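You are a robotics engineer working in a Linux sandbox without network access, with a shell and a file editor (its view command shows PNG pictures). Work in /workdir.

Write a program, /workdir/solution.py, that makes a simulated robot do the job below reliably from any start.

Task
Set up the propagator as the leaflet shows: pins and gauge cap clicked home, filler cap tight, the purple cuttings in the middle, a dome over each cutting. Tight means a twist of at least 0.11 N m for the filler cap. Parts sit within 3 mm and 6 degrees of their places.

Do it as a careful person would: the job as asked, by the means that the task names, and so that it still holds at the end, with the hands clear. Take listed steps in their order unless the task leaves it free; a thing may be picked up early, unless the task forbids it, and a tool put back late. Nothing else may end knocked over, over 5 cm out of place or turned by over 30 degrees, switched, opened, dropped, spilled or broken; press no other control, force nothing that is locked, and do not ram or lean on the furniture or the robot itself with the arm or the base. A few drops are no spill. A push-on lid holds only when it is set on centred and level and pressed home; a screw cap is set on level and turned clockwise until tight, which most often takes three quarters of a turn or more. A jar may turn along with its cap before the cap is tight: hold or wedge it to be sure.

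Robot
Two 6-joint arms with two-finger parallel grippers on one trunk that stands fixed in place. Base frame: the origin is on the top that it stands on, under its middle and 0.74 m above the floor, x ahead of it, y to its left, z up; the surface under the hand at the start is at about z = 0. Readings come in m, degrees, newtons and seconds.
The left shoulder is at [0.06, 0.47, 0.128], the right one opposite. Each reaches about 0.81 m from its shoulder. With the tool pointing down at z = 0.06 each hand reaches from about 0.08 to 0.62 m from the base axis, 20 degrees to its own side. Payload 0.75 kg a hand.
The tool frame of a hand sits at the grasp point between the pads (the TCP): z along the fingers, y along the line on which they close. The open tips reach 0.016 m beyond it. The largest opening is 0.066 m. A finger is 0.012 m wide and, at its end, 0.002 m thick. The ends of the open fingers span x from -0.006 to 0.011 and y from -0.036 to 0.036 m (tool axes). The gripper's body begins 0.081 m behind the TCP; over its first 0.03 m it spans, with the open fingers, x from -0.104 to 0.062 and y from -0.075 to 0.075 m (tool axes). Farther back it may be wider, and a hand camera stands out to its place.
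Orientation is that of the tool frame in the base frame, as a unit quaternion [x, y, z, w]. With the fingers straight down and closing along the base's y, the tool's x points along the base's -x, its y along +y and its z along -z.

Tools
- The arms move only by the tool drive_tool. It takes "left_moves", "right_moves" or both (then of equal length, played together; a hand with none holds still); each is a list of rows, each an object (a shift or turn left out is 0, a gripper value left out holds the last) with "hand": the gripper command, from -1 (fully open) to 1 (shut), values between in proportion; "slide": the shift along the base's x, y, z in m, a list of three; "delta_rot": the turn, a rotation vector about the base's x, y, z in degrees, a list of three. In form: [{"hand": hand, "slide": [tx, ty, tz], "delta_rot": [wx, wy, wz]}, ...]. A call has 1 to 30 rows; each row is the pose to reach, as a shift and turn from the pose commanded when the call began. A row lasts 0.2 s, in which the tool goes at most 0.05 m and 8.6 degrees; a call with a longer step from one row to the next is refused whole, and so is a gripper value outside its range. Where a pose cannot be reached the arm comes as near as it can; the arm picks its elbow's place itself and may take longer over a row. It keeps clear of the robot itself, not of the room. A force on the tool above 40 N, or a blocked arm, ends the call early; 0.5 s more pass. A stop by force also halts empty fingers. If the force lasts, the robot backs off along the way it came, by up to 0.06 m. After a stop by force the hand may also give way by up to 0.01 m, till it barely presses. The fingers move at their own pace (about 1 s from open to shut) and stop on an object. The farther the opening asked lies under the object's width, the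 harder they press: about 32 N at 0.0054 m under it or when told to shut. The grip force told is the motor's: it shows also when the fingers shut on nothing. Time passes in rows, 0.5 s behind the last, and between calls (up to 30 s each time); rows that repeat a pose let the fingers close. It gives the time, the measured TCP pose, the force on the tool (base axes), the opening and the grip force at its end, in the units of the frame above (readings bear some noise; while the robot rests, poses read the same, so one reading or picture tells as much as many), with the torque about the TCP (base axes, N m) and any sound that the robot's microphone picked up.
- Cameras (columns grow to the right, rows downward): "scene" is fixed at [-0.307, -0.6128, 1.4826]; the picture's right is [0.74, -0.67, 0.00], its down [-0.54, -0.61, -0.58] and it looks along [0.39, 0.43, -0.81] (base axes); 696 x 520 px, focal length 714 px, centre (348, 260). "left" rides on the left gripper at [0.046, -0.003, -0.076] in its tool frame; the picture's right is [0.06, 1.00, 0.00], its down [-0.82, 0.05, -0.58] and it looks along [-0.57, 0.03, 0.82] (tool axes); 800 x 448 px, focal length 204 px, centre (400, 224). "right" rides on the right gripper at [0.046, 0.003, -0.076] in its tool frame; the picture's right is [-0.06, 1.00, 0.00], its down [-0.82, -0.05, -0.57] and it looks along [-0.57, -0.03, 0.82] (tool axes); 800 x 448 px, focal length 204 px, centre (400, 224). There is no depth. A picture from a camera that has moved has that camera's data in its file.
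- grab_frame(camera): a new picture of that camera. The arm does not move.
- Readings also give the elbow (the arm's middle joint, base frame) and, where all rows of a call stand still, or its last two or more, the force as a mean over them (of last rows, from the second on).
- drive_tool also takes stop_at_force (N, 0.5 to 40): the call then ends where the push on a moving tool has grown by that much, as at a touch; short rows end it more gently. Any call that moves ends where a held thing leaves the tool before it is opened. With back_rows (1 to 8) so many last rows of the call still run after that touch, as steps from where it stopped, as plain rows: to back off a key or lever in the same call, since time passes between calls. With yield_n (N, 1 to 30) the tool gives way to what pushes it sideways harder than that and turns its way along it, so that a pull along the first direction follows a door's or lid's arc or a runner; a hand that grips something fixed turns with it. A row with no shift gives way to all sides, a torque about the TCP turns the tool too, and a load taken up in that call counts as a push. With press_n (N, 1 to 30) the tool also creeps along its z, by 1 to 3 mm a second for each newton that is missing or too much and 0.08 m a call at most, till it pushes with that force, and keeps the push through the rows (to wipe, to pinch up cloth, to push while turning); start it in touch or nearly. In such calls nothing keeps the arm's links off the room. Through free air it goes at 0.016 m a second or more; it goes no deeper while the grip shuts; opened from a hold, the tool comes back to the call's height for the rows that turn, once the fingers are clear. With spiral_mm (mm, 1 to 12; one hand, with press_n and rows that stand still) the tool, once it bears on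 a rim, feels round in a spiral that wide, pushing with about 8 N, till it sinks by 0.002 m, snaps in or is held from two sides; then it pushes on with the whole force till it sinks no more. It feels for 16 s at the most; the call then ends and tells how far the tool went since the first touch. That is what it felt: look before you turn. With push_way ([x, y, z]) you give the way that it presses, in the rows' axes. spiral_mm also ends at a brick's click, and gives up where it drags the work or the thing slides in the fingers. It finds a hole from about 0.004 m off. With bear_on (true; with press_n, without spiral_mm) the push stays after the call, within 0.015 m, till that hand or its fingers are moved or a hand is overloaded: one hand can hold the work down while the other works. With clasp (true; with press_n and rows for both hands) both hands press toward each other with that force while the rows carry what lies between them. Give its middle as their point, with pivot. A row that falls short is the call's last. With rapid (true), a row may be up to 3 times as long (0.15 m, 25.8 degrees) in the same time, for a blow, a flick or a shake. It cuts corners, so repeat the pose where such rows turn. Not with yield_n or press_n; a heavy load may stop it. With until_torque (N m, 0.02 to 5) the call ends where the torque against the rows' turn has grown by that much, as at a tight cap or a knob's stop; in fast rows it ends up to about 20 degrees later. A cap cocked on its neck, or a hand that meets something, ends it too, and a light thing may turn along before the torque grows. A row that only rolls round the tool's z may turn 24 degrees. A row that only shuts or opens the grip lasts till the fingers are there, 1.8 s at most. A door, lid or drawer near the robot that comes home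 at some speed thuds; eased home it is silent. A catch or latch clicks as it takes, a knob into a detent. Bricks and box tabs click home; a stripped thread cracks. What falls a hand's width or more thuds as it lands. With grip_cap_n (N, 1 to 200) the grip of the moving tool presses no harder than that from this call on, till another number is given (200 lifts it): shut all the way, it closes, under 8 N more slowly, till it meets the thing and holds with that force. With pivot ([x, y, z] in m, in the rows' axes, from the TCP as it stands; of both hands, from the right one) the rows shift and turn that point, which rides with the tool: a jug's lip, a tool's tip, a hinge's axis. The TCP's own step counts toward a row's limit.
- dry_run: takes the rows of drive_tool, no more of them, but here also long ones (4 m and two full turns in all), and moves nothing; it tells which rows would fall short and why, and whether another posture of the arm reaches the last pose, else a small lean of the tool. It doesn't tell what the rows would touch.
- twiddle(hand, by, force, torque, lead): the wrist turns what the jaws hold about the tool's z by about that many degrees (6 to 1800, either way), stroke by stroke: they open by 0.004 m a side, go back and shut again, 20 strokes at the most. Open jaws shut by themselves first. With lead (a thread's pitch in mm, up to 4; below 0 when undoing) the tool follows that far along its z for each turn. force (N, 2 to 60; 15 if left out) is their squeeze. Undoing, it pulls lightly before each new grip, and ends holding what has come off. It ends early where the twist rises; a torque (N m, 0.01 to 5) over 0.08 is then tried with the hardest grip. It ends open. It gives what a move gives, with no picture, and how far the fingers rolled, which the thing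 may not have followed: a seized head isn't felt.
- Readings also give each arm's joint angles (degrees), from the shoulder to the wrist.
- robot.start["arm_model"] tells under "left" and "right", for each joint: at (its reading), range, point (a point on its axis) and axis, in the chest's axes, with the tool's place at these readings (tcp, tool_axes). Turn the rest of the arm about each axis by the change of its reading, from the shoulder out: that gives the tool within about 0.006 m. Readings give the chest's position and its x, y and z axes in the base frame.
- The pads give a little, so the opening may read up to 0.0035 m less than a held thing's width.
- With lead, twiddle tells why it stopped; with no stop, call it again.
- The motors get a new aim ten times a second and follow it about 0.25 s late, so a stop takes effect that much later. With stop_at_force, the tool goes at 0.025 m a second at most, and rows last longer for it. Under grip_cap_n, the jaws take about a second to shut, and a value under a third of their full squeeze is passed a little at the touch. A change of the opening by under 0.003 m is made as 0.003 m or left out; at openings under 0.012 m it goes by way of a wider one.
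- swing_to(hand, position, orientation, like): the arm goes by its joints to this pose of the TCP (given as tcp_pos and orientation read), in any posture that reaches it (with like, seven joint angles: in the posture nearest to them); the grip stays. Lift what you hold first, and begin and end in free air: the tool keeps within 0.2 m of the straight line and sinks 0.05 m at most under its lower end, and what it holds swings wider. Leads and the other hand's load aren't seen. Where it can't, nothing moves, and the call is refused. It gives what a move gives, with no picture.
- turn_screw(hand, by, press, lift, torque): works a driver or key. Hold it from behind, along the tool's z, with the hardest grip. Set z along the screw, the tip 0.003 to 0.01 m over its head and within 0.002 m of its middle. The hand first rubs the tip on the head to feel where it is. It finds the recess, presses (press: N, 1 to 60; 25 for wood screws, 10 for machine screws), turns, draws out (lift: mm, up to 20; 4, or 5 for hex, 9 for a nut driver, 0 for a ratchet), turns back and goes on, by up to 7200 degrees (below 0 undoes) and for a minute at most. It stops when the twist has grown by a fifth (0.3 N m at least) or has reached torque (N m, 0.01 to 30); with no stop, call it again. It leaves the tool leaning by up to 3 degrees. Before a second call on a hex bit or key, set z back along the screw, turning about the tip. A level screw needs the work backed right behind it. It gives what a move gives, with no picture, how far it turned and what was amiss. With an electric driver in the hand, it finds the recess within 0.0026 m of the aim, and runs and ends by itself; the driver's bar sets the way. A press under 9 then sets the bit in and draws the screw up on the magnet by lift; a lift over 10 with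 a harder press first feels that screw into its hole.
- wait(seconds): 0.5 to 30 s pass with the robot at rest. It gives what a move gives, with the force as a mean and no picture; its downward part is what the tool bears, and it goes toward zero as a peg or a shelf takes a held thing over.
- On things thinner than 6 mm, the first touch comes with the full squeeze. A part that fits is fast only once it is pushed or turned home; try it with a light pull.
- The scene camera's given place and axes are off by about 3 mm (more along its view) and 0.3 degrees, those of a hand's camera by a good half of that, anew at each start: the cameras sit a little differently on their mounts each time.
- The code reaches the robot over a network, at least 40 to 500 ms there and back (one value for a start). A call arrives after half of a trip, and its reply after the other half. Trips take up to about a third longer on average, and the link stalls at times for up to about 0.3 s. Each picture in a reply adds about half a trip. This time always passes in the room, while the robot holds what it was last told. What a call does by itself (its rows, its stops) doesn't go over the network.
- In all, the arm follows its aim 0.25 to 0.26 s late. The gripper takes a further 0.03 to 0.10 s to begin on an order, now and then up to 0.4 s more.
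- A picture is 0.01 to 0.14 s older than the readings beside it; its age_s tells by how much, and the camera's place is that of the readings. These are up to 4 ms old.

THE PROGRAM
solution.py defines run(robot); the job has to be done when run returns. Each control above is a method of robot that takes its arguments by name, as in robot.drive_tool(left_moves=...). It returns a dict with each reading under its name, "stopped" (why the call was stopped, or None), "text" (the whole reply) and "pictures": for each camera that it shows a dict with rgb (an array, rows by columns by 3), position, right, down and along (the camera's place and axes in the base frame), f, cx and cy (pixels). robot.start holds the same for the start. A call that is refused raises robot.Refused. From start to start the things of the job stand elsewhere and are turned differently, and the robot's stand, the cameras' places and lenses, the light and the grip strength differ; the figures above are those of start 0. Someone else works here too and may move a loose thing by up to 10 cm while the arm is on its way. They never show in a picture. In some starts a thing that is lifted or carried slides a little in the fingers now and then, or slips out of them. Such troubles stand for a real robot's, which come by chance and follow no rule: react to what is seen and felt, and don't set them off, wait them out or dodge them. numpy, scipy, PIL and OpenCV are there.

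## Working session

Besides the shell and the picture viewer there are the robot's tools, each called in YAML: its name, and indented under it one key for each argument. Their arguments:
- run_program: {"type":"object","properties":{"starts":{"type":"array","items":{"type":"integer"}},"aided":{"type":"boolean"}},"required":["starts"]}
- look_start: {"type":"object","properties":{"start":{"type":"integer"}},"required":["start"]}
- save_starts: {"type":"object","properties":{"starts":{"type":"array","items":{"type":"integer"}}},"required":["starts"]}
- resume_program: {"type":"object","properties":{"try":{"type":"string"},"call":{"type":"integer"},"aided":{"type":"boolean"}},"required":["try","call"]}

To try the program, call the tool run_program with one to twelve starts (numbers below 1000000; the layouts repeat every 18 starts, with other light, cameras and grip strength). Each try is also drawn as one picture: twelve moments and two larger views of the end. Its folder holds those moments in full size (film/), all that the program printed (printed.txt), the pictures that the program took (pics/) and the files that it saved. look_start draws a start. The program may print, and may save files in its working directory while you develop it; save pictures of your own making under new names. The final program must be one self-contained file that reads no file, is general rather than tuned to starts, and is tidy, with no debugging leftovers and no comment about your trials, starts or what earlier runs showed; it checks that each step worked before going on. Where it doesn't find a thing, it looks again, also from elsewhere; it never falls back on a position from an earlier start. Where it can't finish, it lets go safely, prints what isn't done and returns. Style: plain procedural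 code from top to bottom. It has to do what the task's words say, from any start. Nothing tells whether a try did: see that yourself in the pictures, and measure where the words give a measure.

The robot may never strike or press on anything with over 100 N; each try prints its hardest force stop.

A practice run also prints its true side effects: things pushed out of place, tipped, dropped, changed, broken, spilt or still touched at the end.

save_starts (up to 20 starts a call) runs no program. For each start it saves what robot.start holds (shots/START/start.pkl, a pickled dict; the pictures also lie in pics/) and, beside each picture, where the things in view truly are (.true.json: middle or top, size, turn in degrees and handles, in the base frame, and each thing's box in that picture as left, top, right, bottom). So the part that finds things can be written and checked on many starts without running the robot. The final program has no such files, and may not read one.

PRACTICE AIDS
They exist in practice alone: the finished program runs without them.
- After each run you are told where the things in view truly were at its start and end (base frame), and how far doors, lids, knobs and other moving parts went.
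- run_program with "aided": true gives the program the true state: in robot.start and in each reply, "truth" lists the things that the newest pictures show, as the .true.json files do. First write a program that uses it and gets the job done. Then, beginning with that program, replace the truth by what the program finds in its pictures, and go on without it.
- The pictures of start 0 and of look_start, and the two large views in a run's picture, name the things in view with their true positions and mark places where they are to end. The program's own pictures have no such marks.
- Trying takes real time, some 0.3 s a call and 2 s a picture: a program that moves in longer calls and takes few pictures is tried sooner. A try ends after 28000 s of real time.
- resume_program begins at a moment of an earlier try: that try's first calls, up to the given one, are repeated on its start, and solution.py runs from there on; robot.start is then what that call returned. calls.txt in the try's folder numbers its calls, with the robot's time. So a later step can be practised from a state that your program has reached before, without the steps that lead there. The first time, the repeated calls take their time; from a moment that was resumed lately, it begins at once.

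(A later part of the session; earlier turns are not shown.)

View /workdir/v/a.png

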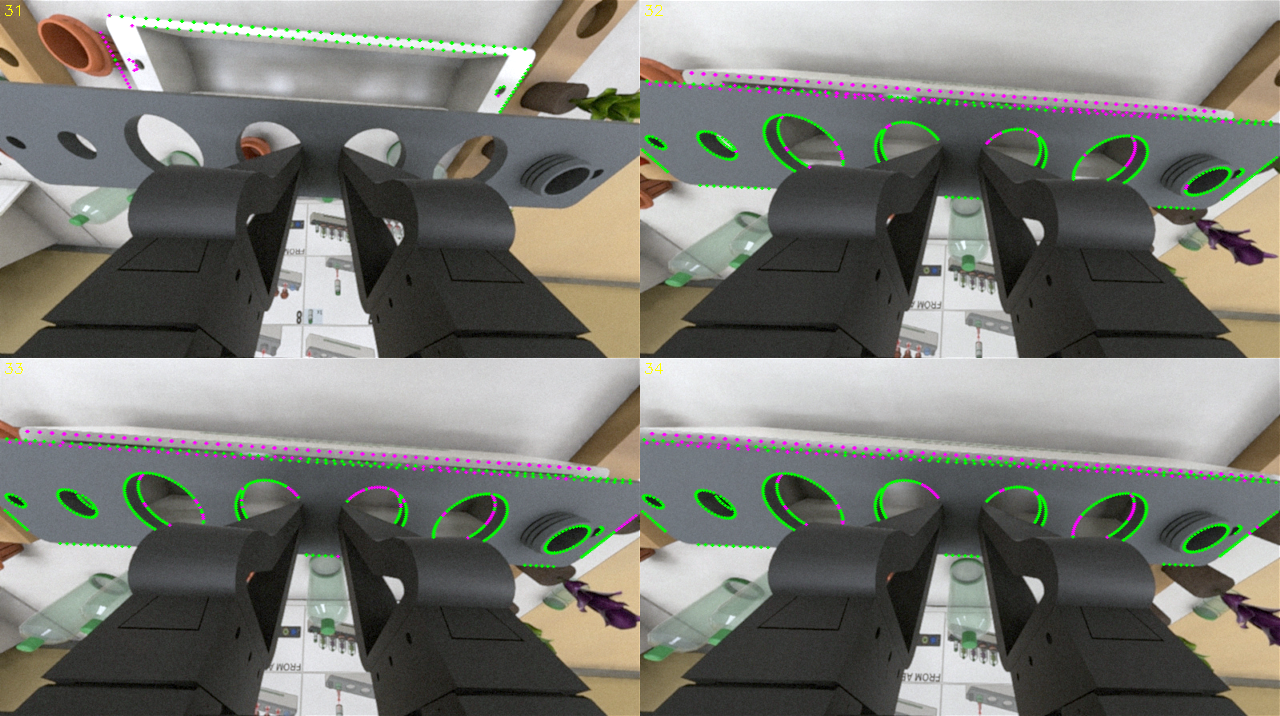

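```bash
cd /workdir; wc src/*; cat src/a_model.py src/b_see.py
```

```text
  245  1769 12115 src/a_model.py
  379  2292 18857 src/b_see.py
  319  1995 16450 src/c_find.py
  170   947  7294 src/d_move.py
  214  1557 11118 src/e_plan.py
  484  2803 21831 src/f_job.py
 1811 11363 87665 total
"""Set up the propagator as its leaflet shows.

The hand cameras do all the seeing. One Kalman filter holds the arms' errors and the places of the
parts, and every picture refines it by matching the parts' edges. Each part is fetched with a grasp
that is clear of its neighbours, measured again in the fingers, put in its place and checked there.
"""
import cv2
import numpy as np
from scipy import ndimage
from scipy.spatial.transform import Rotation

MM = 0.001
DEG = np.pi / 180
HANDS = ('left', 'right')
UP = np.array([0.0, 0.0, 1.0])
inverse = np.linalg.inv
norm = np.linalg.norm


# ---------------------------------------------------------------- poses

def turn(vector):
    return cv2.Rodrigues(np.array(vector, float))[0]


def turn_vector(matrix):
    return Rotation.from_matrix(matrix).as_rotvec()


def pose(place=(0, 0, 0), axes=np.eye(3)):
    frame = np.eye(4)
    frame[:3, :3], frame[:3, 3] = axes, place
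    return frame


def apply(frame, points):
    return np.asarray(points) @ frame[:3, :3].T + frame[:3, 3]


def shifted(frame, offset):
    return pose(frame[:3, 3] + offset, frame[:3, :3])


def nudged(frame, twist):
    return pose(frame[:3, 3] + twist[:3], turn(twist[3:]) @ frame[:3, :3])


def twist_to(start, end):
    return np.r_[end[:3, 3] - start[:3, 3], turn_vector(end[:3, :3] @ start[:3, :3].T)]


def unit(vectors):
    return vectors / (norm(vectors, axis=-1, keepdims=True) + 1e-12)


def tool_axes(yaw, lean=0.0):
    """Fingers down, the camera looking towards yaw, the fingertips leaning that way (degrees)."""
    return turn(UP * yaw * DEG) @ turn([0, (180 - lean) * DEG, 0])


# ---------------------------------------------------------------- the arms

SHOULDER = {'left': np.array([0.06, 0.47, 0.128]), 'right': np.array([0.06, -0.47, 0.128])}
JOINT_SIGN = {'left': np.array([-1, 1, 1, -1, 1, -1]), 'right': np.ones(6)}
ELBOW_OFFSET, LINK, HAND_LENGTH = 0.05955, 0.3, 0.1997
JOINT_AXES = np.array([[0, 0, 1], [0, 1, 0], [0, 1, 0], [0, 0, 1], [0, 1, 0], [0, 0, 1]], float)
JOINT_STEPS = np.array([[0, 0, 0], [0, 0, 0], [ELBOW_OFFSET, 0, LINK], [0, 0, 0.2], [0, 0, 0.1], [0, 0, 0.1]])
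JOINT_RANGE = np.array([[-170, -99, 10, -170, -100, -170], [170, 66, 172, 170, 121, 170]]) * DEG
LINK_MASS = np.array([0, 0.79, 0.32, 0.41, 0.115, 0.65])
LINK_CENTRE = np.array([[0, 0, 0], [0.02, 0, 0.19], [0, 0, 0.105], [0, 0, 0.05], [0, 0, 0.05], [-0.0146, 0, 0.005]])
MAX_OPENING = 0.066


def chain(hand, joints):
    """The tool's pose, the joints' points and axes, and the torques that gravity puts on them."""
    place, axes, rows = SHOULDER[hand], np.eye(3), []
    for step, axis, angle, centre in zip(JOINT_STEPS, JOINT_AXES, joints, LINK_CENTRE):
        place = place + axes @ step
        axes = axes @ turn(axis * angle)
        rows.append((place, axes @ axis, place + axes @ centre))
    points, lines, centres = np.array(rows).transpose(1, 0, 2)
    mass = np.cumsum(LINK_MASS[::-1])[::-1]
    arm = np.cumsum((centres * LINK_MASS[:, None])[::-1], 0)[::-1] - points * mass[:, None]
    load = 9.81 * (lines[:, 1] * arm[:, 0] - lines[:, 0] * arm[:, 1])
    return pose(place + axes[:, 2] * (HAND_LENGTH - 0.1), axes), points, lines, load


def jacobian(points, lines, at):
    return np.vstack([np.cross(lines, at - points).T, lines.T])


def joints_for(hand, tool):
    """Joint angles (elbow up) that reach a tool pose, or None."""
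    wrist = tool[:3, 3] - HAND_LENGTH * tool[:3, 2] - SHOULDER[hand]
    span, upper = norm(wrist), np.hypot(ELBOW_OFFSET, LINK)
    if not 0.05 < span < upper + LINK - 0.002:
        return None
    base = np.arctan2(wrist[1], wrist[0])
    slope = np.arctan2(norm(wrist[:2]), wrist[2])
    shoulder = slope - np.arccos((upper ** 2 + span ** 2 - LINK ** 2) / (2 * upper * span))
    shoulder -= np.arctan2(ELBOW_OFFSET, LINK)
    forearm = slope + np.arccos((LINK ** 2 + span ** 2 - upper ** 2) / (2 * LINK * span))
    rest = (turn(UP * base) @ turn([0, forearm, 0])).T @ tool[:3, :3]
    return np.array([base, shoulder, forearm - shoulder, np.arctan2(rest[1, 2], rest[0, 2]),
                     np.arccos(np.clip(rest[2, 2], -1, 1)), np.arctan2(rest[2, 1], -rest[2, 0])])


def read_joints(hand, reply):
    """The joint angles of a reply, sharpened by its finer reading of the tool's pose."""
    joints = np.array(reply[hand + '_joint angles'])[[0, 1, 3, 4, 5, 6]] * JOINT_SIGN[hand] * DEG
    tool, points, lines, _ = chain(hand, joints)
    read = pose(reply[hand + '_tcp_pos'], Rotation.from_quat(reply[hand + '_orientation']).as_matrix())
    weight = np.array([10, 10, 10, 1, 1, 1.0])
    rows = np.vstack([jacobian(points, lines, tool[:3, 3]) * weight[:, None], 1.25 * np.eye(6)])
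    return joints + np.linalg.lstsq(rows, np.r_[twist_to(tool, read) * weight, np.zeros(6)], rcond=None)[0]


# ---------------------------------------------------------------- the parts (mm, z along their axis)

def rod(colour, z0, z1, radius, top_radius=None, x=0):
    return colour, [0, x, z0, z1, radius, radius if top_radius is None else top_radius]


def box(colour, z0, z1, half_x, half_y, x=0):
    return colour, [1, x, z0, z1, half_x, half_y]


POT_X, NECK_X, TUBE_X, PIN_X = (-87, -29, 29, 87), -134, 134, (-166, 166)
SOLIDS = {
    'trough': [box('side', 0, 59.7, 177.9, 30.9), box('white', 59.7, 60, 177.9, 30.9), box('hole', 4, 61, 155.1, 26)]
    + [rod('hole', 40, 61, 3.8, x=x) for x in PIN_X],
    'deck': [box('grey', 8, 15.8, 177.9, 29), rod('thread', 15.8, 26.7, 12, x=NECK_X), rod('hole', 7, 27.7, 9.15, x=NECK_X),
             rod('hole', 7, 16.8, 8.15, x=TUBE_X)]
    + [rod('hole', 7, 16.8, 19.25, x=x) for x in POT_X] + [rod('hole', 7, 16.8, 3.65, x=x) for x in PIN_X],
    'pin': [rod('black', 0, 3, 2, 3.4), rod('black', 3, 22, 3.4), rod('black', 22, 36.9, 8.2)],
    'filler cap': [rod('blue', 0, 16.5, 15.55)],
    'tube': [rod('green', 0, 1.5, 6.2, 7.55), rod('green', 1.5, 52, 7.55), rod('green', 52, 64, 11.25),
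             rod('green', 64, 72, 7.65), rod('hole', 2, 73, 5)],
    'float': [rod('red', 0, 2, 3, 4.2), rod('red', 2, 85, 4.2), rod('red', 85, 87, 4.2, 3)],
    'gauge cap': [rod('green', 48, 52.3, 10.8)],
    'pot': [rod('orange', 0, 26, 13.9, 19), rod('orange', 26, 28.8, 24.3), rod('orange', 28.8, 40, 19.3),
            rod('hole', 28, 41, 16.8)],
    'cutting': [rod('brown', 0, 16, 11, 14.25), rod('brown', 16, 49, 14.25, 14.8), rod('leaf', 58, 99, 13)],
    'dome': [rod('rim', 0, 5.9, 23.65), rod('hole', -1, 6.9, 21.6), rod('green', 82.2, 91.6, 6.75)],
}
CLEAR_SOLIDS = {'gauge cap': [rod('clear', 0, 51, 10.6)],
                'dome': [rod('clear', 6, 67, 22.9), rod('clear', 67, 75, 22.9, 20), rod('clear', 75, 82, 20, 8)]}
# What shows of a part that stands in a rack.
RACK_HEIGHT, RACK_FLOOR = 0.029, 0.005
RACKED_SOLIDS = {'cutting': [rod('brown', 19, 49.5, 14.6, 14.7), SOLIDS['cutting'][2]],
                 'float': [rod('side', 20, 24, 4.2), rod('red', 24, 85, 4.2), SOLIDS['float'][2]]}
RINGS = {'gauge cap': [(2, 10.8), (27, 10.8), (43.5, 10.8)]}

# One finger in the tool's axes, y counted outwards from its pad: its outline for the camera, and two straight edges.
FINGER_OUTLINE = np.array([[8, 0, 15.6], [8, 2, 15.6], [21.1, 19.7, -39], [24.5, 21.5, -42.5], [26.9, 22.7, -46.1],
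                           [28.2, 23.2, -50], [28.5, 23.5, -54.4], [24.9, 24, -59.5], [20.9, 24.2, -60.9], [22, 23.5, -72],
                           [22, 24, -82], [-15, 8, -82], [-18.6, 7.6, -66.7], [-21.3, 7.6, -59.3], [-27.2, 7.6, -51.3],
                           [-0.6, 0, 14]]) * MM
FINGER_EDGES = np.array([[[-2.81, 0.39, 12], [-25.6, 6.75, -50.3]], [[8.97, 2.53, 14], [16.57, 19.32, -24]]]) * MM


def shape(solids):
    sizes = np.array([solid[1] for solid in solids], float)
    return {'colour': np.array([solid[0] for solid in solids]), 'box': sizes[:, 0] > 0, 'size': sizes[:, 1:] * MM}


SHAPE = {kind: shape(solids) for kind, solids in SOLIDS.items()}
CLEAR_SHAPE = {kind: shape(solids) for kind, solids in CLEAR_SOLIDS.items()}
RACKED_SHAPE = {kind: shape(solids) for kind, solids in RACKED_SOLIDS.items()}
HEIGHT = {kind: body['size'][body['colour'] != 'hole', 2].max() for kind, body in SHAPE.items()}
RADIUS = {kind: body['size'][:, 3:].max() for kind, body in SHAPE.items()}


def cast(body, eye, rays):
    """Where unit rays from the eye first meet a body: the distance and the colour there."""
    x, z0, z1, a, b = body['size'].T
    dx, dy, dz = np.where(abs(rays) < 1e-9, 1e-9, rays).T[:, :, None]
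    ox, oy, oz = eye[0] - x, eye[1], eye[2]
    slabs = [np.sort([(low - o) / d, (high - o) / d], 0)
             for low, high, o, d in ((z0, z1, oz, dz), (-a, a, ox, dx), (-b, b, oy, dy))]
    taper = (b - a) / (z1 - z0)
    radius = a + taper * (oz - z0)
    square = dx ** 2 + dy ** 2 - (taper * dz) ** 2
    half = ox * dx + oy * dy - radius * taper * dz
    gap = half ** 2 - square * (ox ** 2 + oy ** 2 - radius ** 2)
    root = np.sqrt(np.maximum(gap, 0))
    first, second = (-half - root) / square, (-half + root) / square
    first = np.where((square < 0) & (taper * dz < 0), -np.inf, first)
    second = np.where((square < 0) & (taper * dz > 0), np.inf, second)
    enter = np.maximum(slabs[0][0], np.where(body['box'], np.maximum(slabs[1][0], slabs[2][0]), first))
    leave = np.minimum(slabs[0][1], np.where(body['box'], np.minimum(slabs[1][1], slabs[2][1]), second))
    hole = body['colour'] == 'hole'
    depth = np.where(hole, leave, enter) + 1e-6
    within = (enter[:, None] < depth[:, :, None]) & (depth[:, :, None] < leave[:, None])
    depth = np.where((enter < leave) & (depth > 0) & within[:, :, ~hole].any(2) & ~within[:, :, hole].any(2), depth, 9.0)
    rows, nearest = np.arange(len(rays)), depth.argmin(1)
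    depth = depth[rows, nearest]
    return depth, np.where(depth < 9, body['colour'][within[rows, nearest].argmax(1)], '')


def contains(body, points):
    x, z0, z1, a, b = body['size'].T
    px, py, pz = points[..., 0:1] - x, points[..., 1:2], points[..., 2:3]
    round_ = np.hypot(px, py) <= a + (b - a) * (pz - z0) / (z1 - z0)
    within = (pz >= z0) & (pz <= z1) & np.where(body['box'], (abs(px) <= a) & (abs(py) <= b), round_)
    hole = body['colour'] == 'hole'
    return within[..., ~hole].any(-1) & ~within[..., hole].any(-1)


def segment(start, end, step):
    """Points and tangents along a straight line."""
    start, end = np.array(start), np.array(end)
    count = int(norm(end - start) / step + 0.5)
    along = (np.arange(count)[:, None] + 0.5) / max(count, 1)
    return np.hstack([start + along * (end - start), np.tile(unit(end - start), (count, 1))])


def circle(x, z, radius, step):
    angle = np.linspace(0, 2 * np.pi, max(8, int(2 * np.pi * radius / step)), endpoint=False)
    cos, sin = np.cos(angle), np.sin(angle)
    return np.column_stack([x + radius * cos, radius * sin, z + 0 * cos, -sin, cos, 0 * cos])


def contours(body, eye, step):
    """Points and tangents on every line of a body that may show as an edge from the eye."""
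    lines = []
    for colour, is_box, (x, z0, z1, a, b) in zip(body['colour'], body['box'], body['size']):
        if colour in ('leaf', 'thread'):
            continue
        if colour == 'hole':
            z0, z1 = (z0 + MM, z1 - MM) if a == b or is_box else (z0, z1)
        if is_box:
            cut = 0 if colour == 'hole' else 9 * MM
            for z in (z0, z1) if z1 - z0 > MM else (z1,):
                for side in (-1, 1):
                    lines.append(segment([x - a + cut, side * b, z], [x + a - cut, side * b, z], 3 * step))
                    lines.append(segment([x + side * a, cut - b, z], [x + side * a, b - cut, z], step))
            continue
        lines += [circle(x, z0, a, step), circle(x, z1, b, step)]
        ratio = (a + (b - a) * (eye[2] - z0) / (z1 - z0)) / np.hypot(eye[0] - x, eye[1])
        if colour != 'hole' and abs(ratio) < 1:
            for angle in np.arctan2(eye[1], eye[0] - x) + np.array([-1, 1]) * np.arccos(ratio):
                out = np.array([np.cos(angle), np.sin(angle), 0])
                lines.append(segment(a * out + [x, 0, z0], b * out + [x, 0, z1], step))
    return np.vstack(lines)


# ---------------------------------------------------------------- what is believed about arms and parts

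world = {}
ARM_SIGMA = np.r_[np.array([1, 1, 1, 1.5, 2, 2]) * DEG, np.array([0, 0.1, 0.15, 0.3, 0.4, 0]) * DEG,
                  [1.5 * MM] * 3, [0.2 * DEG] * 3, [0.3 * MM] * 3, [0.08 * DEG] * 3]
OFFSET, FLEX, MOUNT, SLOP = (np.arange(6) + 6 * k for k in range(4))


def add_unknowns(sigma):
    old = len(world['mean'])
    world['mean'] = np.r_[world['mean'], np.zeros(len(sigma))]
    world['cov'] = np.pad(world['cov'], (0, len(sigma))) + np.diag(np.r_[np.zeros(old), np.square(sigma)])
    return np.arange(old, old + len(sigma))


def loosen(slots, sigma, keep=1.0):
    """Add doubt to some unknowns (a value for each, or a column for each way in which they may be off together),
    keeping only a share of what was known about them."""
    ways = np.diag(sigma) if np.ndim(sigma) == 1 else sigma
    world['mean'][slots] *= keep
    world['cov'][slots] *= keep
    world['cov'][:, slots] *= keep
    world['cov'][np.ix_(slots, slots)] += ways @ ways.T


def doubt(across, up, tilt, yaw):
    return np.array([across * MM, across * MM, up * MM, tilt * DEG, tilt * DEG, yaw * DEG])


def arm_values(hand, which):
    return world['mean'][world['slots'][hand][which]]


def joint_error(hand, joints):
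    return arm_values(hand, OFFSET) + arm_values(hand, FLEX) * chain(hand, joints)[3]


def true_tool(hand, joints):
    return nudged(chain(hand, joints + joint_error(hand, joints))[0], arm_values(hand, SLOP))


def tool_pose(hand):
    return true_tool(hand, read_joints(hand, world['reply']))


def camera_pose(view):
    return true_tool(view['hand'], view['joints']) @ nudged(view['mount'], arm_values(view['hand'], MOUNT))


def new_part(kind, frame, sigma):
    return {'kind': kind, 'frame': frame, 'hand': None, 'slots': add_unknowns(sigma), 'done': False}


def set_part(part, frame, sigma, hand=None):
    """Start the part's estimate afresh: in the base frame or, when held, in that hand's frame."""
    part.update(frame=frame, hand=hand)
    loosen(part['slots'], sigma, keep=0.0)


def own_pose(part):
    return nudged(part['frame'], world['mean'][part['slots']])


def part_pose(part):
    return tool_pose(part['hand']) @ own_pose(part) if part['hand'] else own_pose(part)


def middle(part):
    return apply(part_pose(part), UP * HEIGHT[part['kind']] / 2)


def coupling(view, origin, part=None, held=False):
    """How the unknowns shift and turn a thing at the origin against the camera."""
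    hand, joints = view['hand'], view['joints']
    slots, matrix = world['slots'][hand], np.zeros((6, len(world['mean'])))
< truncated lines 331-364 >
...points, side, opening):
    return (points + [0, opening / 2, 0]) * [1, side, 1]


def mask_fingers(view):
    camera = nudged(view['mount'], arm_values(view['hand'], MOUNT))
    free = np.ones(view['rgb'].shape[:2], np.uint8)
    for side in (-1, 1):
        corners = project(view, camera, on_finger(FINGER_OUTLINE, side, view['opening']))[0]
        cv2.fillPoly(free, [np.round(corners).astype(np.int32)], 0)
    view['free'] = cv2.erode(free, np.ones((7, 7)), borderValue=0)
    world['cache'].clear()


def make_view(hand, picture, reply):
    """A picture with its arm's readings, the fingers masked out and the table's colour taken as white."""
    joints = read_joints(hand, reply)
    left, _, right = np.linalg.svd(np.array([picture['right'], picture['down'], picture['along']]).T)
    view = {'hand': hand, 'joints': joints, 'opening': reply[hand + '_width'], 'rgb': picture['rgb'],
            'f': picture['f'], 'centre': np.array([picture['cx'], picture['cy']]) - 0.5,
            'mount': inverse(chain(hand, joints)[0]) @ pose(picture['position'], left @ right)}
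    mask_fingers(view)
    spots = np.dstack(np.meshgrid(np.arange(0.0, 0.56, 0.008), np.arange(-0.4, 0.56, 0.008), [0.0]))
    pixels = project(view, camera_pose(view), spots)[0]
    colours = sample(view['rgb'], pixels)[sample(view['free'], pixels) > 0].astype(float)
    if len(colours) < 50:
        colours = view['rgb'][view['free'] > 0].astype(float)
    level = colours.min(1)
    view['white'] = np.median(colours[level >= 0.75 * np.percentile(level, 92)], 0).astype(np.float32)
    return view


def ramp(value, zero, one):
    return np.clip((value - zero) / (one - zero), 0, 1)


def likeness(view, colour):
    """An image that is near 1 where the picture has this colour; the newest view's images are kept."""
    cache = world['cache']
    if cache.get('view') is not view:
        cache.clear()
        balanced = cv2.GaussianBlur(view['rgb'].astype(np.float32), (0, 0), 0.7) / view['white']
        cache.update(view=view, balanced=balanced, logs=np.log(balanced + 0.04))
    if colour not in cache:
        logs = cache['logs']
        red, blue, light = logs[..., 0] - logs[..., 1], logs[..., 2] - logs[..., 1], logs.mean(2)
        cache[colour] = view['free'] * {
            'white': lambda: light / 0.15,
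            'grey': lambda: ramp(light, -0.3, -0.55) * ramp(light, -1.7, -1.3) * ramp(red, 0.1, 0.0) * ramp(blue, -0.05, 0.05),
            'black': lambda: ramp(light, -0.6, -1.0) * ramp(abs(red), 0.3, 0.15) * ramp(abs(blue), 0.4, 0.25),
            'blue': lambda: ramp(blue, 0.2, 0.45) * ramp(red, -0.1, -0.3),
            'green': lambda: ramp(red, -0.2, -0.5) * ramp(blue, 0.05, -0.1) * ramp(blue - red, -0.4, -0.15),
            'rim': lambda: (-red - 0.5 * light) / 0.3,
            'clear': lambda: ramp(red, -0.03, -0.12) * ramp(blue, 0.05, -0.02),
            'red': lambda: ramp(red + blue, 0.3, 0.8) * ramp(blue, 0.15, 0.0),
            'orange': lambda: ramp(red, 0.3, 0.55) * ramp(blue, 0.1, -0.1) * ramp(red, 1.2, 1.0),
            'brown': lambda: ramp(light, -0.75, -1.5) * ramp(red, -0.05, 0.05) * ramp(red, 0.55, 0.38) * ramp(blue, 0.3, 0.15),
            'purple': lambda: ramp(red, 0.2, 0.45) * ramp(blue, 0.2, 0.45),
            'lime': lambda: ramp(red, -0.03, -0.15) * ramp(red - blue, 0.15, 0.5),
            'leaf': lambda: likeness(view, 'purple') + likeness(view, 'lime'),
            'table': lambda: ramp(light, -0.6, -0.35) * ramp(abs(red), 0.16, 0.08) * ramp(abs(blue), 0.22, 0.12),
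        }[colour]().astype(np.float32)
    return cache[colour]


# ---------------------------------------------------------------- matching edges

def pose_in_view(part, view):
    """The part's pose when the picture was taken; a cutting's soft plug is squashed by the fingers."""
    if not part['hand']:
        return own_pose(part)
    squash = np.clip(view['opening'] / RADIUS['cutting'] / 2, 0.7, 1) if part['kind'] == 'cutting' else 1
    return true_tool(view['hand'], view['joints']) @ np.diag([1, squash, 1, 1]) @ own_pose(part)


def in_rack(kind, frame):
    return kind in RACKED_SHAPE and frame[2, 2] > 0.9 and abs(frame[2, 3] - RACK_FLOOR) < RACK_FLOOR / 2


def visible_lines(body, opaque, eye, pixel):
    """A body's edges as seen from the eye: points, directions out of the part, and the colour inside."""
    lines = contours(body, eye, 3 * pixel)
    points, reach = lines[:, :3], norm(lines[:, :3] - eye, axis=1)
    across = unit(np.cross(points - eye, lines[:, 3:]))
    offsets = np.array([-1.8 * pixel, -0.05 * MM, 0.05 * MM, 1.8 * pixel])
    rays = unit(points + offsets[:, None, None] * across - eye).reshape(-1, 3)
    depth, colour = (values.reshape(4, -1) for values in cast(body, eye, rays))
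    ahead = depth[1:3] - reach
    seen = (ahead.min(0) > -3 * MM) & (ahead.max(0) > -0.3 * MM) & (abs(ahead).min(0) < 3 * MM)
    seen &= (abs(ahead.sum(0)) > 0.04 * MM) & (colour[0] == colour[1]) & (colour[2] == colour[3])
    if body is not opaque:
        seen &= (colour[1] != colour[2]) & (cast(opaque, eye, unit(points - eye))[0] > reach)
    flip = (abs(ahead[1]) < abs(ahead[0])) & (colour[1] != 'white') | (colour[2] == 'white')
    inside = np.where((colour[1] == colour[2]) | (colour[1:3] == 'thread').any(0), '', np.where(flip, colour[2], colour[1]))
    seen &= ~np.isin(inside, ('side', 'leaf', 'thread'))
    return points[seen], np.where(flip[:, None], -across, across)[seen], lines[seen, 3:], inside[seen]


def part_edges(part, view):
    """The part's edges that this view should show. Leaves hide a plug, and a dome's rim is lost against its pot."""
    kind, frame, camera = part['kind'], pose_in_view(part, view), camera_pose(view)
    eye = apply(inverse(frame), camera[:3, 3])
    pixel = norm(eye - UP * HEIGHT[kind] / 2) / view['f']
    opaque = (RACKED_SHAPE if in_rack(kind, frame) else SHAPE)[kind]
    found = [visible_lines(body, opaque, eye, pixel) for body in (opaque, CLEAR_SHAPE.get(kind)) if body]
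    for z, radius in RINGS.get(kind, ()):
        line = circle(0, z * MM, radius * MM, 3 * pixel)
        rays = unit(line[:, :3] - eye)
        line = line[((rays * line[:, :3])[:, :2].sum(1) < 0) & (cast(SHAPE[kind], eye, rays)[0] == 9)]
        found.append((line[:, :3], unit(np.cross(line[:, :3] - eye, line[:, 3:])), line[:, 3:], ['ring'] * len(line)))
    points, across, tangents, inside = (np.concatenate(column) for column in zip(*found))
    points = apply(frame, points)
    seen = np.ones(len(points), bool)
    if kind == 'cutting':
        seen = sample(likeness(view, 'leaf'), project(view, camera, points)[0]) < 0.4
    if kind == 'dome' and 0.05 < frame[2, 3] < 0.11:
        seen = points[:, 2] > frame[2, 3] + 0.02
    reach, rays = norm(points - camera[:3, 3], axis=1), unit(points - camera[:3, 3])
    for other in world['parts']:
        if other is not part and other['hand'] in (None, view['hand']) and len(points):
            back = inverse(pose_in_view(other, view))
            eye, local = apply(back, camera[:3, 3]), rays @ back[:3, :3].T
            near = norm(np.cross(local, eye), axis=1) < np.hypot(HEIGHT[other['kind']], RADIUS[other['kind']])
            if near.any():
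                seen[near] &= cast(SHAPE[other['kind']], eye, local[near])[0] > reach[near] - 1.5 * MM
    return in_picture(view, frame[:3, 3], points[seen], across[seen] @ frame[:3, :3].T,
                      tangents[seen] @ frame[:3, :3].T, inside[seen])


def finger_edges(view):
    tool = true_tool(view['hand'], view['joints'])
    lines = np.vstack([segment(*apply(tool, on_finger(edge, side, view['opening'])), 1.5 * MM)
                       for edge in FINGER_EDGES for side in (-1, 1)])
    across = unit(np.cross(lines[:, :3] - camera_pose(view)[:3, 3], lines[:, 3:]))
    return in_picture(dict(view, free=np.ones_like(view['free'])), tool[:3, 3], lines[:, :3], across, lines[:, 3:],
                      np.full(len(lines), ''))


def in_picture(view, origin, points, across, tangents, inside):
    """Edges as pixels and normals, with how they move for a shift and turn about the origin."""
    camera = camera_pose(view)
    pixels, depth = project(view, camera, points)
    keep = (depth > 0.01) & (sample(view['free'], pixels) > 0)
    pixels, depth, points = pixels[keep], depth[keep], points[keep]
    slope = view['f'] * camera[:3, :2].T - (pixels - view['centre'])[:, :, None] * camera[:3, 2]
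    slope /= depth[:, None, None]
    normals = unit(np.einsum('nij,nj->ni', slope, tangents[keep]))[:, ::-1] * [1, -1]
    normals *= np.sign(np.einsum('ni,nij,nj->n', normals, slope, across[keep]))[:, None]
    motion = np.concatenate([slope, np.cross((points - origin)[:, None], slope)], 2)
    return {'pixels': pixels, 'normals': normals, 'motion': motion, 'inside': inside[keep], 'points': points}


def importance(edges):
    """Weights that let the few edge points at the ends of a slim part count like the many along its sides."""
    if 'grey' in edges['inside'] or 'white' in edges['inside']:
        weights = np.ones(len(edges['inside']))
    else:
        weights = np.exp(6 * (edges['normals'] @ edges['normals'].T - 1)).sum(1) ** -0.8
    return weights / weights.mean()


def contrast(view, edges, pixels, blur=0.0):
    """For outline points at these pixels: how much more the inside has the part's colour than the outside."""
    values = np.zeros(pixels.shape[:-1])
    for colour in set(edges['inside']) - {''}:
        which, image = edges['inside'] == colour, likeness(view, 'rim' if colour == 'ring' else colour)
        if blur > 0.7:
            image = cv2.GaussianBlur(image, (0, 0), blur)
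        out, at = edges['normals'][which] * max(1.5, blur), pixels[..., which, :]
        if colour == 'ring':
            value = sample(image, at) - (sample(image, at - 1.3 * out) + sample(image, at + 1.3 * out)) / 2
        else:
            value = sample(image, at - out) - sample(image, at + out)
        values[..., which] = value
    return values


def rough_match(view, edges, spread):
    """The shift and turn, within about the given covariance, that lays the outline on the part's colour."""
    random, best, weight = np.random.default_rng(0), np.zeros(6), inverse(spread + 1e-12 * np.eye(6))
    edges = {key: values[::len(values) // 150 + 1] for key, values in edges.items()}
    spread, counts = 2 * spread, importance(edges)
    for _ in range(7):
        wander = np.sqrt(np.einsum('nij,jk,nik->n', edges['motion'], spread, edges['motion']).mean())
        if wander < 0.8:
            break
        tries = best + random.normal(size=(500, 6)) @ np.linalg.cholesky(spread + 1e-14 * np.eye(6)).T
        pixels = edges['pixels'] + np.einsum('nij,kj->kni', edges['motion'], tries)
        score = np.clip(contrast(view, edges, pixels, min(wander / 4, 6)), -1, 1) @ counts
        score *= np.exp(-0.01 * np.einsum('ki,ij,kj->k', tries, weight, tries))
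        elite = tries[np.argsort(-score)[:25]]
        best, spread = elite[:10].mean(0), np.cov(elite.T) + 0.05 * spread
    return best


def edge_offsets(view, edges, reach):
    """How far along its normal each edge point finds an edge in the picture, and how clear that is."""
    steps = np.arange(-reach - 1, reach + 1.01, 0.5)
    pixels = edges['pixels'] + steps[:, None, None] * edges['normals']
    likeness(view, 'table')
    image = world['cache']['balanced']
    half = 0.7 * edges['normals']
    strength = norm(sample(image, pixels + half) - sample(image, pixels - half), axis=2)
    coloured = contrast(view, edges, pixels)
    strength = np.where(edges['inside'] == 'ring', np.maximum(0.3 * coloured, 0), strength)
    fits = np.maximum(ramp(coloured, 0.0, 0.3), (edges['inside'] == '') + 0.7 * np.isin(edges['inside'], ('grey', 'black', 'clear')))
    before, peak, after = strength[:-2], strength[1:-1], strength[2:]
    level = np.clip(sample(image, edges['pixels']).mean(1) / 0.5, 0.5, 1)
    clear = ((peak >= before) & (peak > after)) * ramp(peak / level, 0.025, 0.08) * fits[1:-1]
    index = (clear * np.sqrt(peak) * np.exp(-(steps[1:-1, None] / reach) ** 2)).argmax(0), np.arange(peak.shape[1])
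    bend = np.minimum(before[index] - 2 * peak[index] + after[index], -1e-6)
    return steps[1:-1][index[0]] + 0.25 * np.clip((before[index] - after[index]) / bend, -1, 1), clear[index]


def match(view, part=None, reaches=(3, 2, 1.5, 1.5), least=0.0, rough=True):
    """Fit a part (or else the fingers) to the view. Returns the share of its outline that was found,
    or None if too little of it is in view; the belief is changed only if that share reaches least."""
    prior, cov = world['mean'].copy(), world['cov']

    def linearise():
        frame = pose_in_view(part, view) if part else true_tool(view['hand'], view['joints'])
        edges = part_edges(part, view) if part else finger_edges(view)
        return edges, coupling(view, frame[:3, 3], part, held=not part or bool(part['hand']))

    edges, link = linearise()
    if len(edges['pixels']) < 12:
        return None
    spread = link @ cov @ link.T
    if part and rough:
        world['mean'] = prior + cov @ link.T @ np.linalg.solve(spread, rough_match(view, edges, spread))
    for reach in reaches:
        edges, link = linearise()
        if len(edges['pixels']) < 12:
            world['mean'] = prior
            return None
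        (offsets, clear), counts = edge_offsets(view, edges, reach), importance(edges)
        rows = np.einsum('ni,nij->nj', edges['normals'], edges['motion'])
        spread, so_far, step = link @ cov @ link.T, link @ (world['mean'] - prior), np.zeros(6)
        for scale in (reach, reach / 2, reach / 3):
            weights = counts * clear / (1 + ((offsets - rows @ step) / scale) ** 2) ** 2
            weights *= 1 / 0.3 ** 2 / (1 + weights.sum() / 30)
            info = rows.T @ (rows * weights[:, None])
            gain = inverse(info @ spread + np.eye(6))
            pull = gain @ (rows.T @ (weights * offsets) + info @ so_far)
            step = spread @ pull - so_far
        world['mean'] = prior + cov @ link.T @ pull
    counts *= np.where(np.isin(edges['inside'], ('', 'clear')), 0.25, 1.0)
    share = counts @ (clear * (abs(offsets - rows @ step) < 1)) / max(counts.sum(), 8)
    if share < least:
        world['mean'] = prior
    else:
        cov = cov - cov @ link.T @ gain @ info @ link @ cov
        world['cov'] = (cov + cov.T) / 2
    return share


def begin_view(view):
    """The arm's unmodelled error fades with the way it has gone since its last picture."""
    hand = view['hand']
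    keep = np.exp(-norm(view['joints'] - world['seen from'].get(hand, 9)) / 0.3)
    loosen(world['slots'][hand][SLOP], ARM_SIGMA[SLOP] * np.sqrt(1 - keep ** 2), keep)
    world['seen from'][hand] = view['joints']


def reset_world():
    world.clear()
    world.update(mean=np.zeros(0), cov=np.zeros((0, 0)), parts=[], cache={}, room=None)
    world['seen from'] = {}
    world['slots'] = {hand: add_unknowns(ARM_SIGMA) for hand in HANDS}
```

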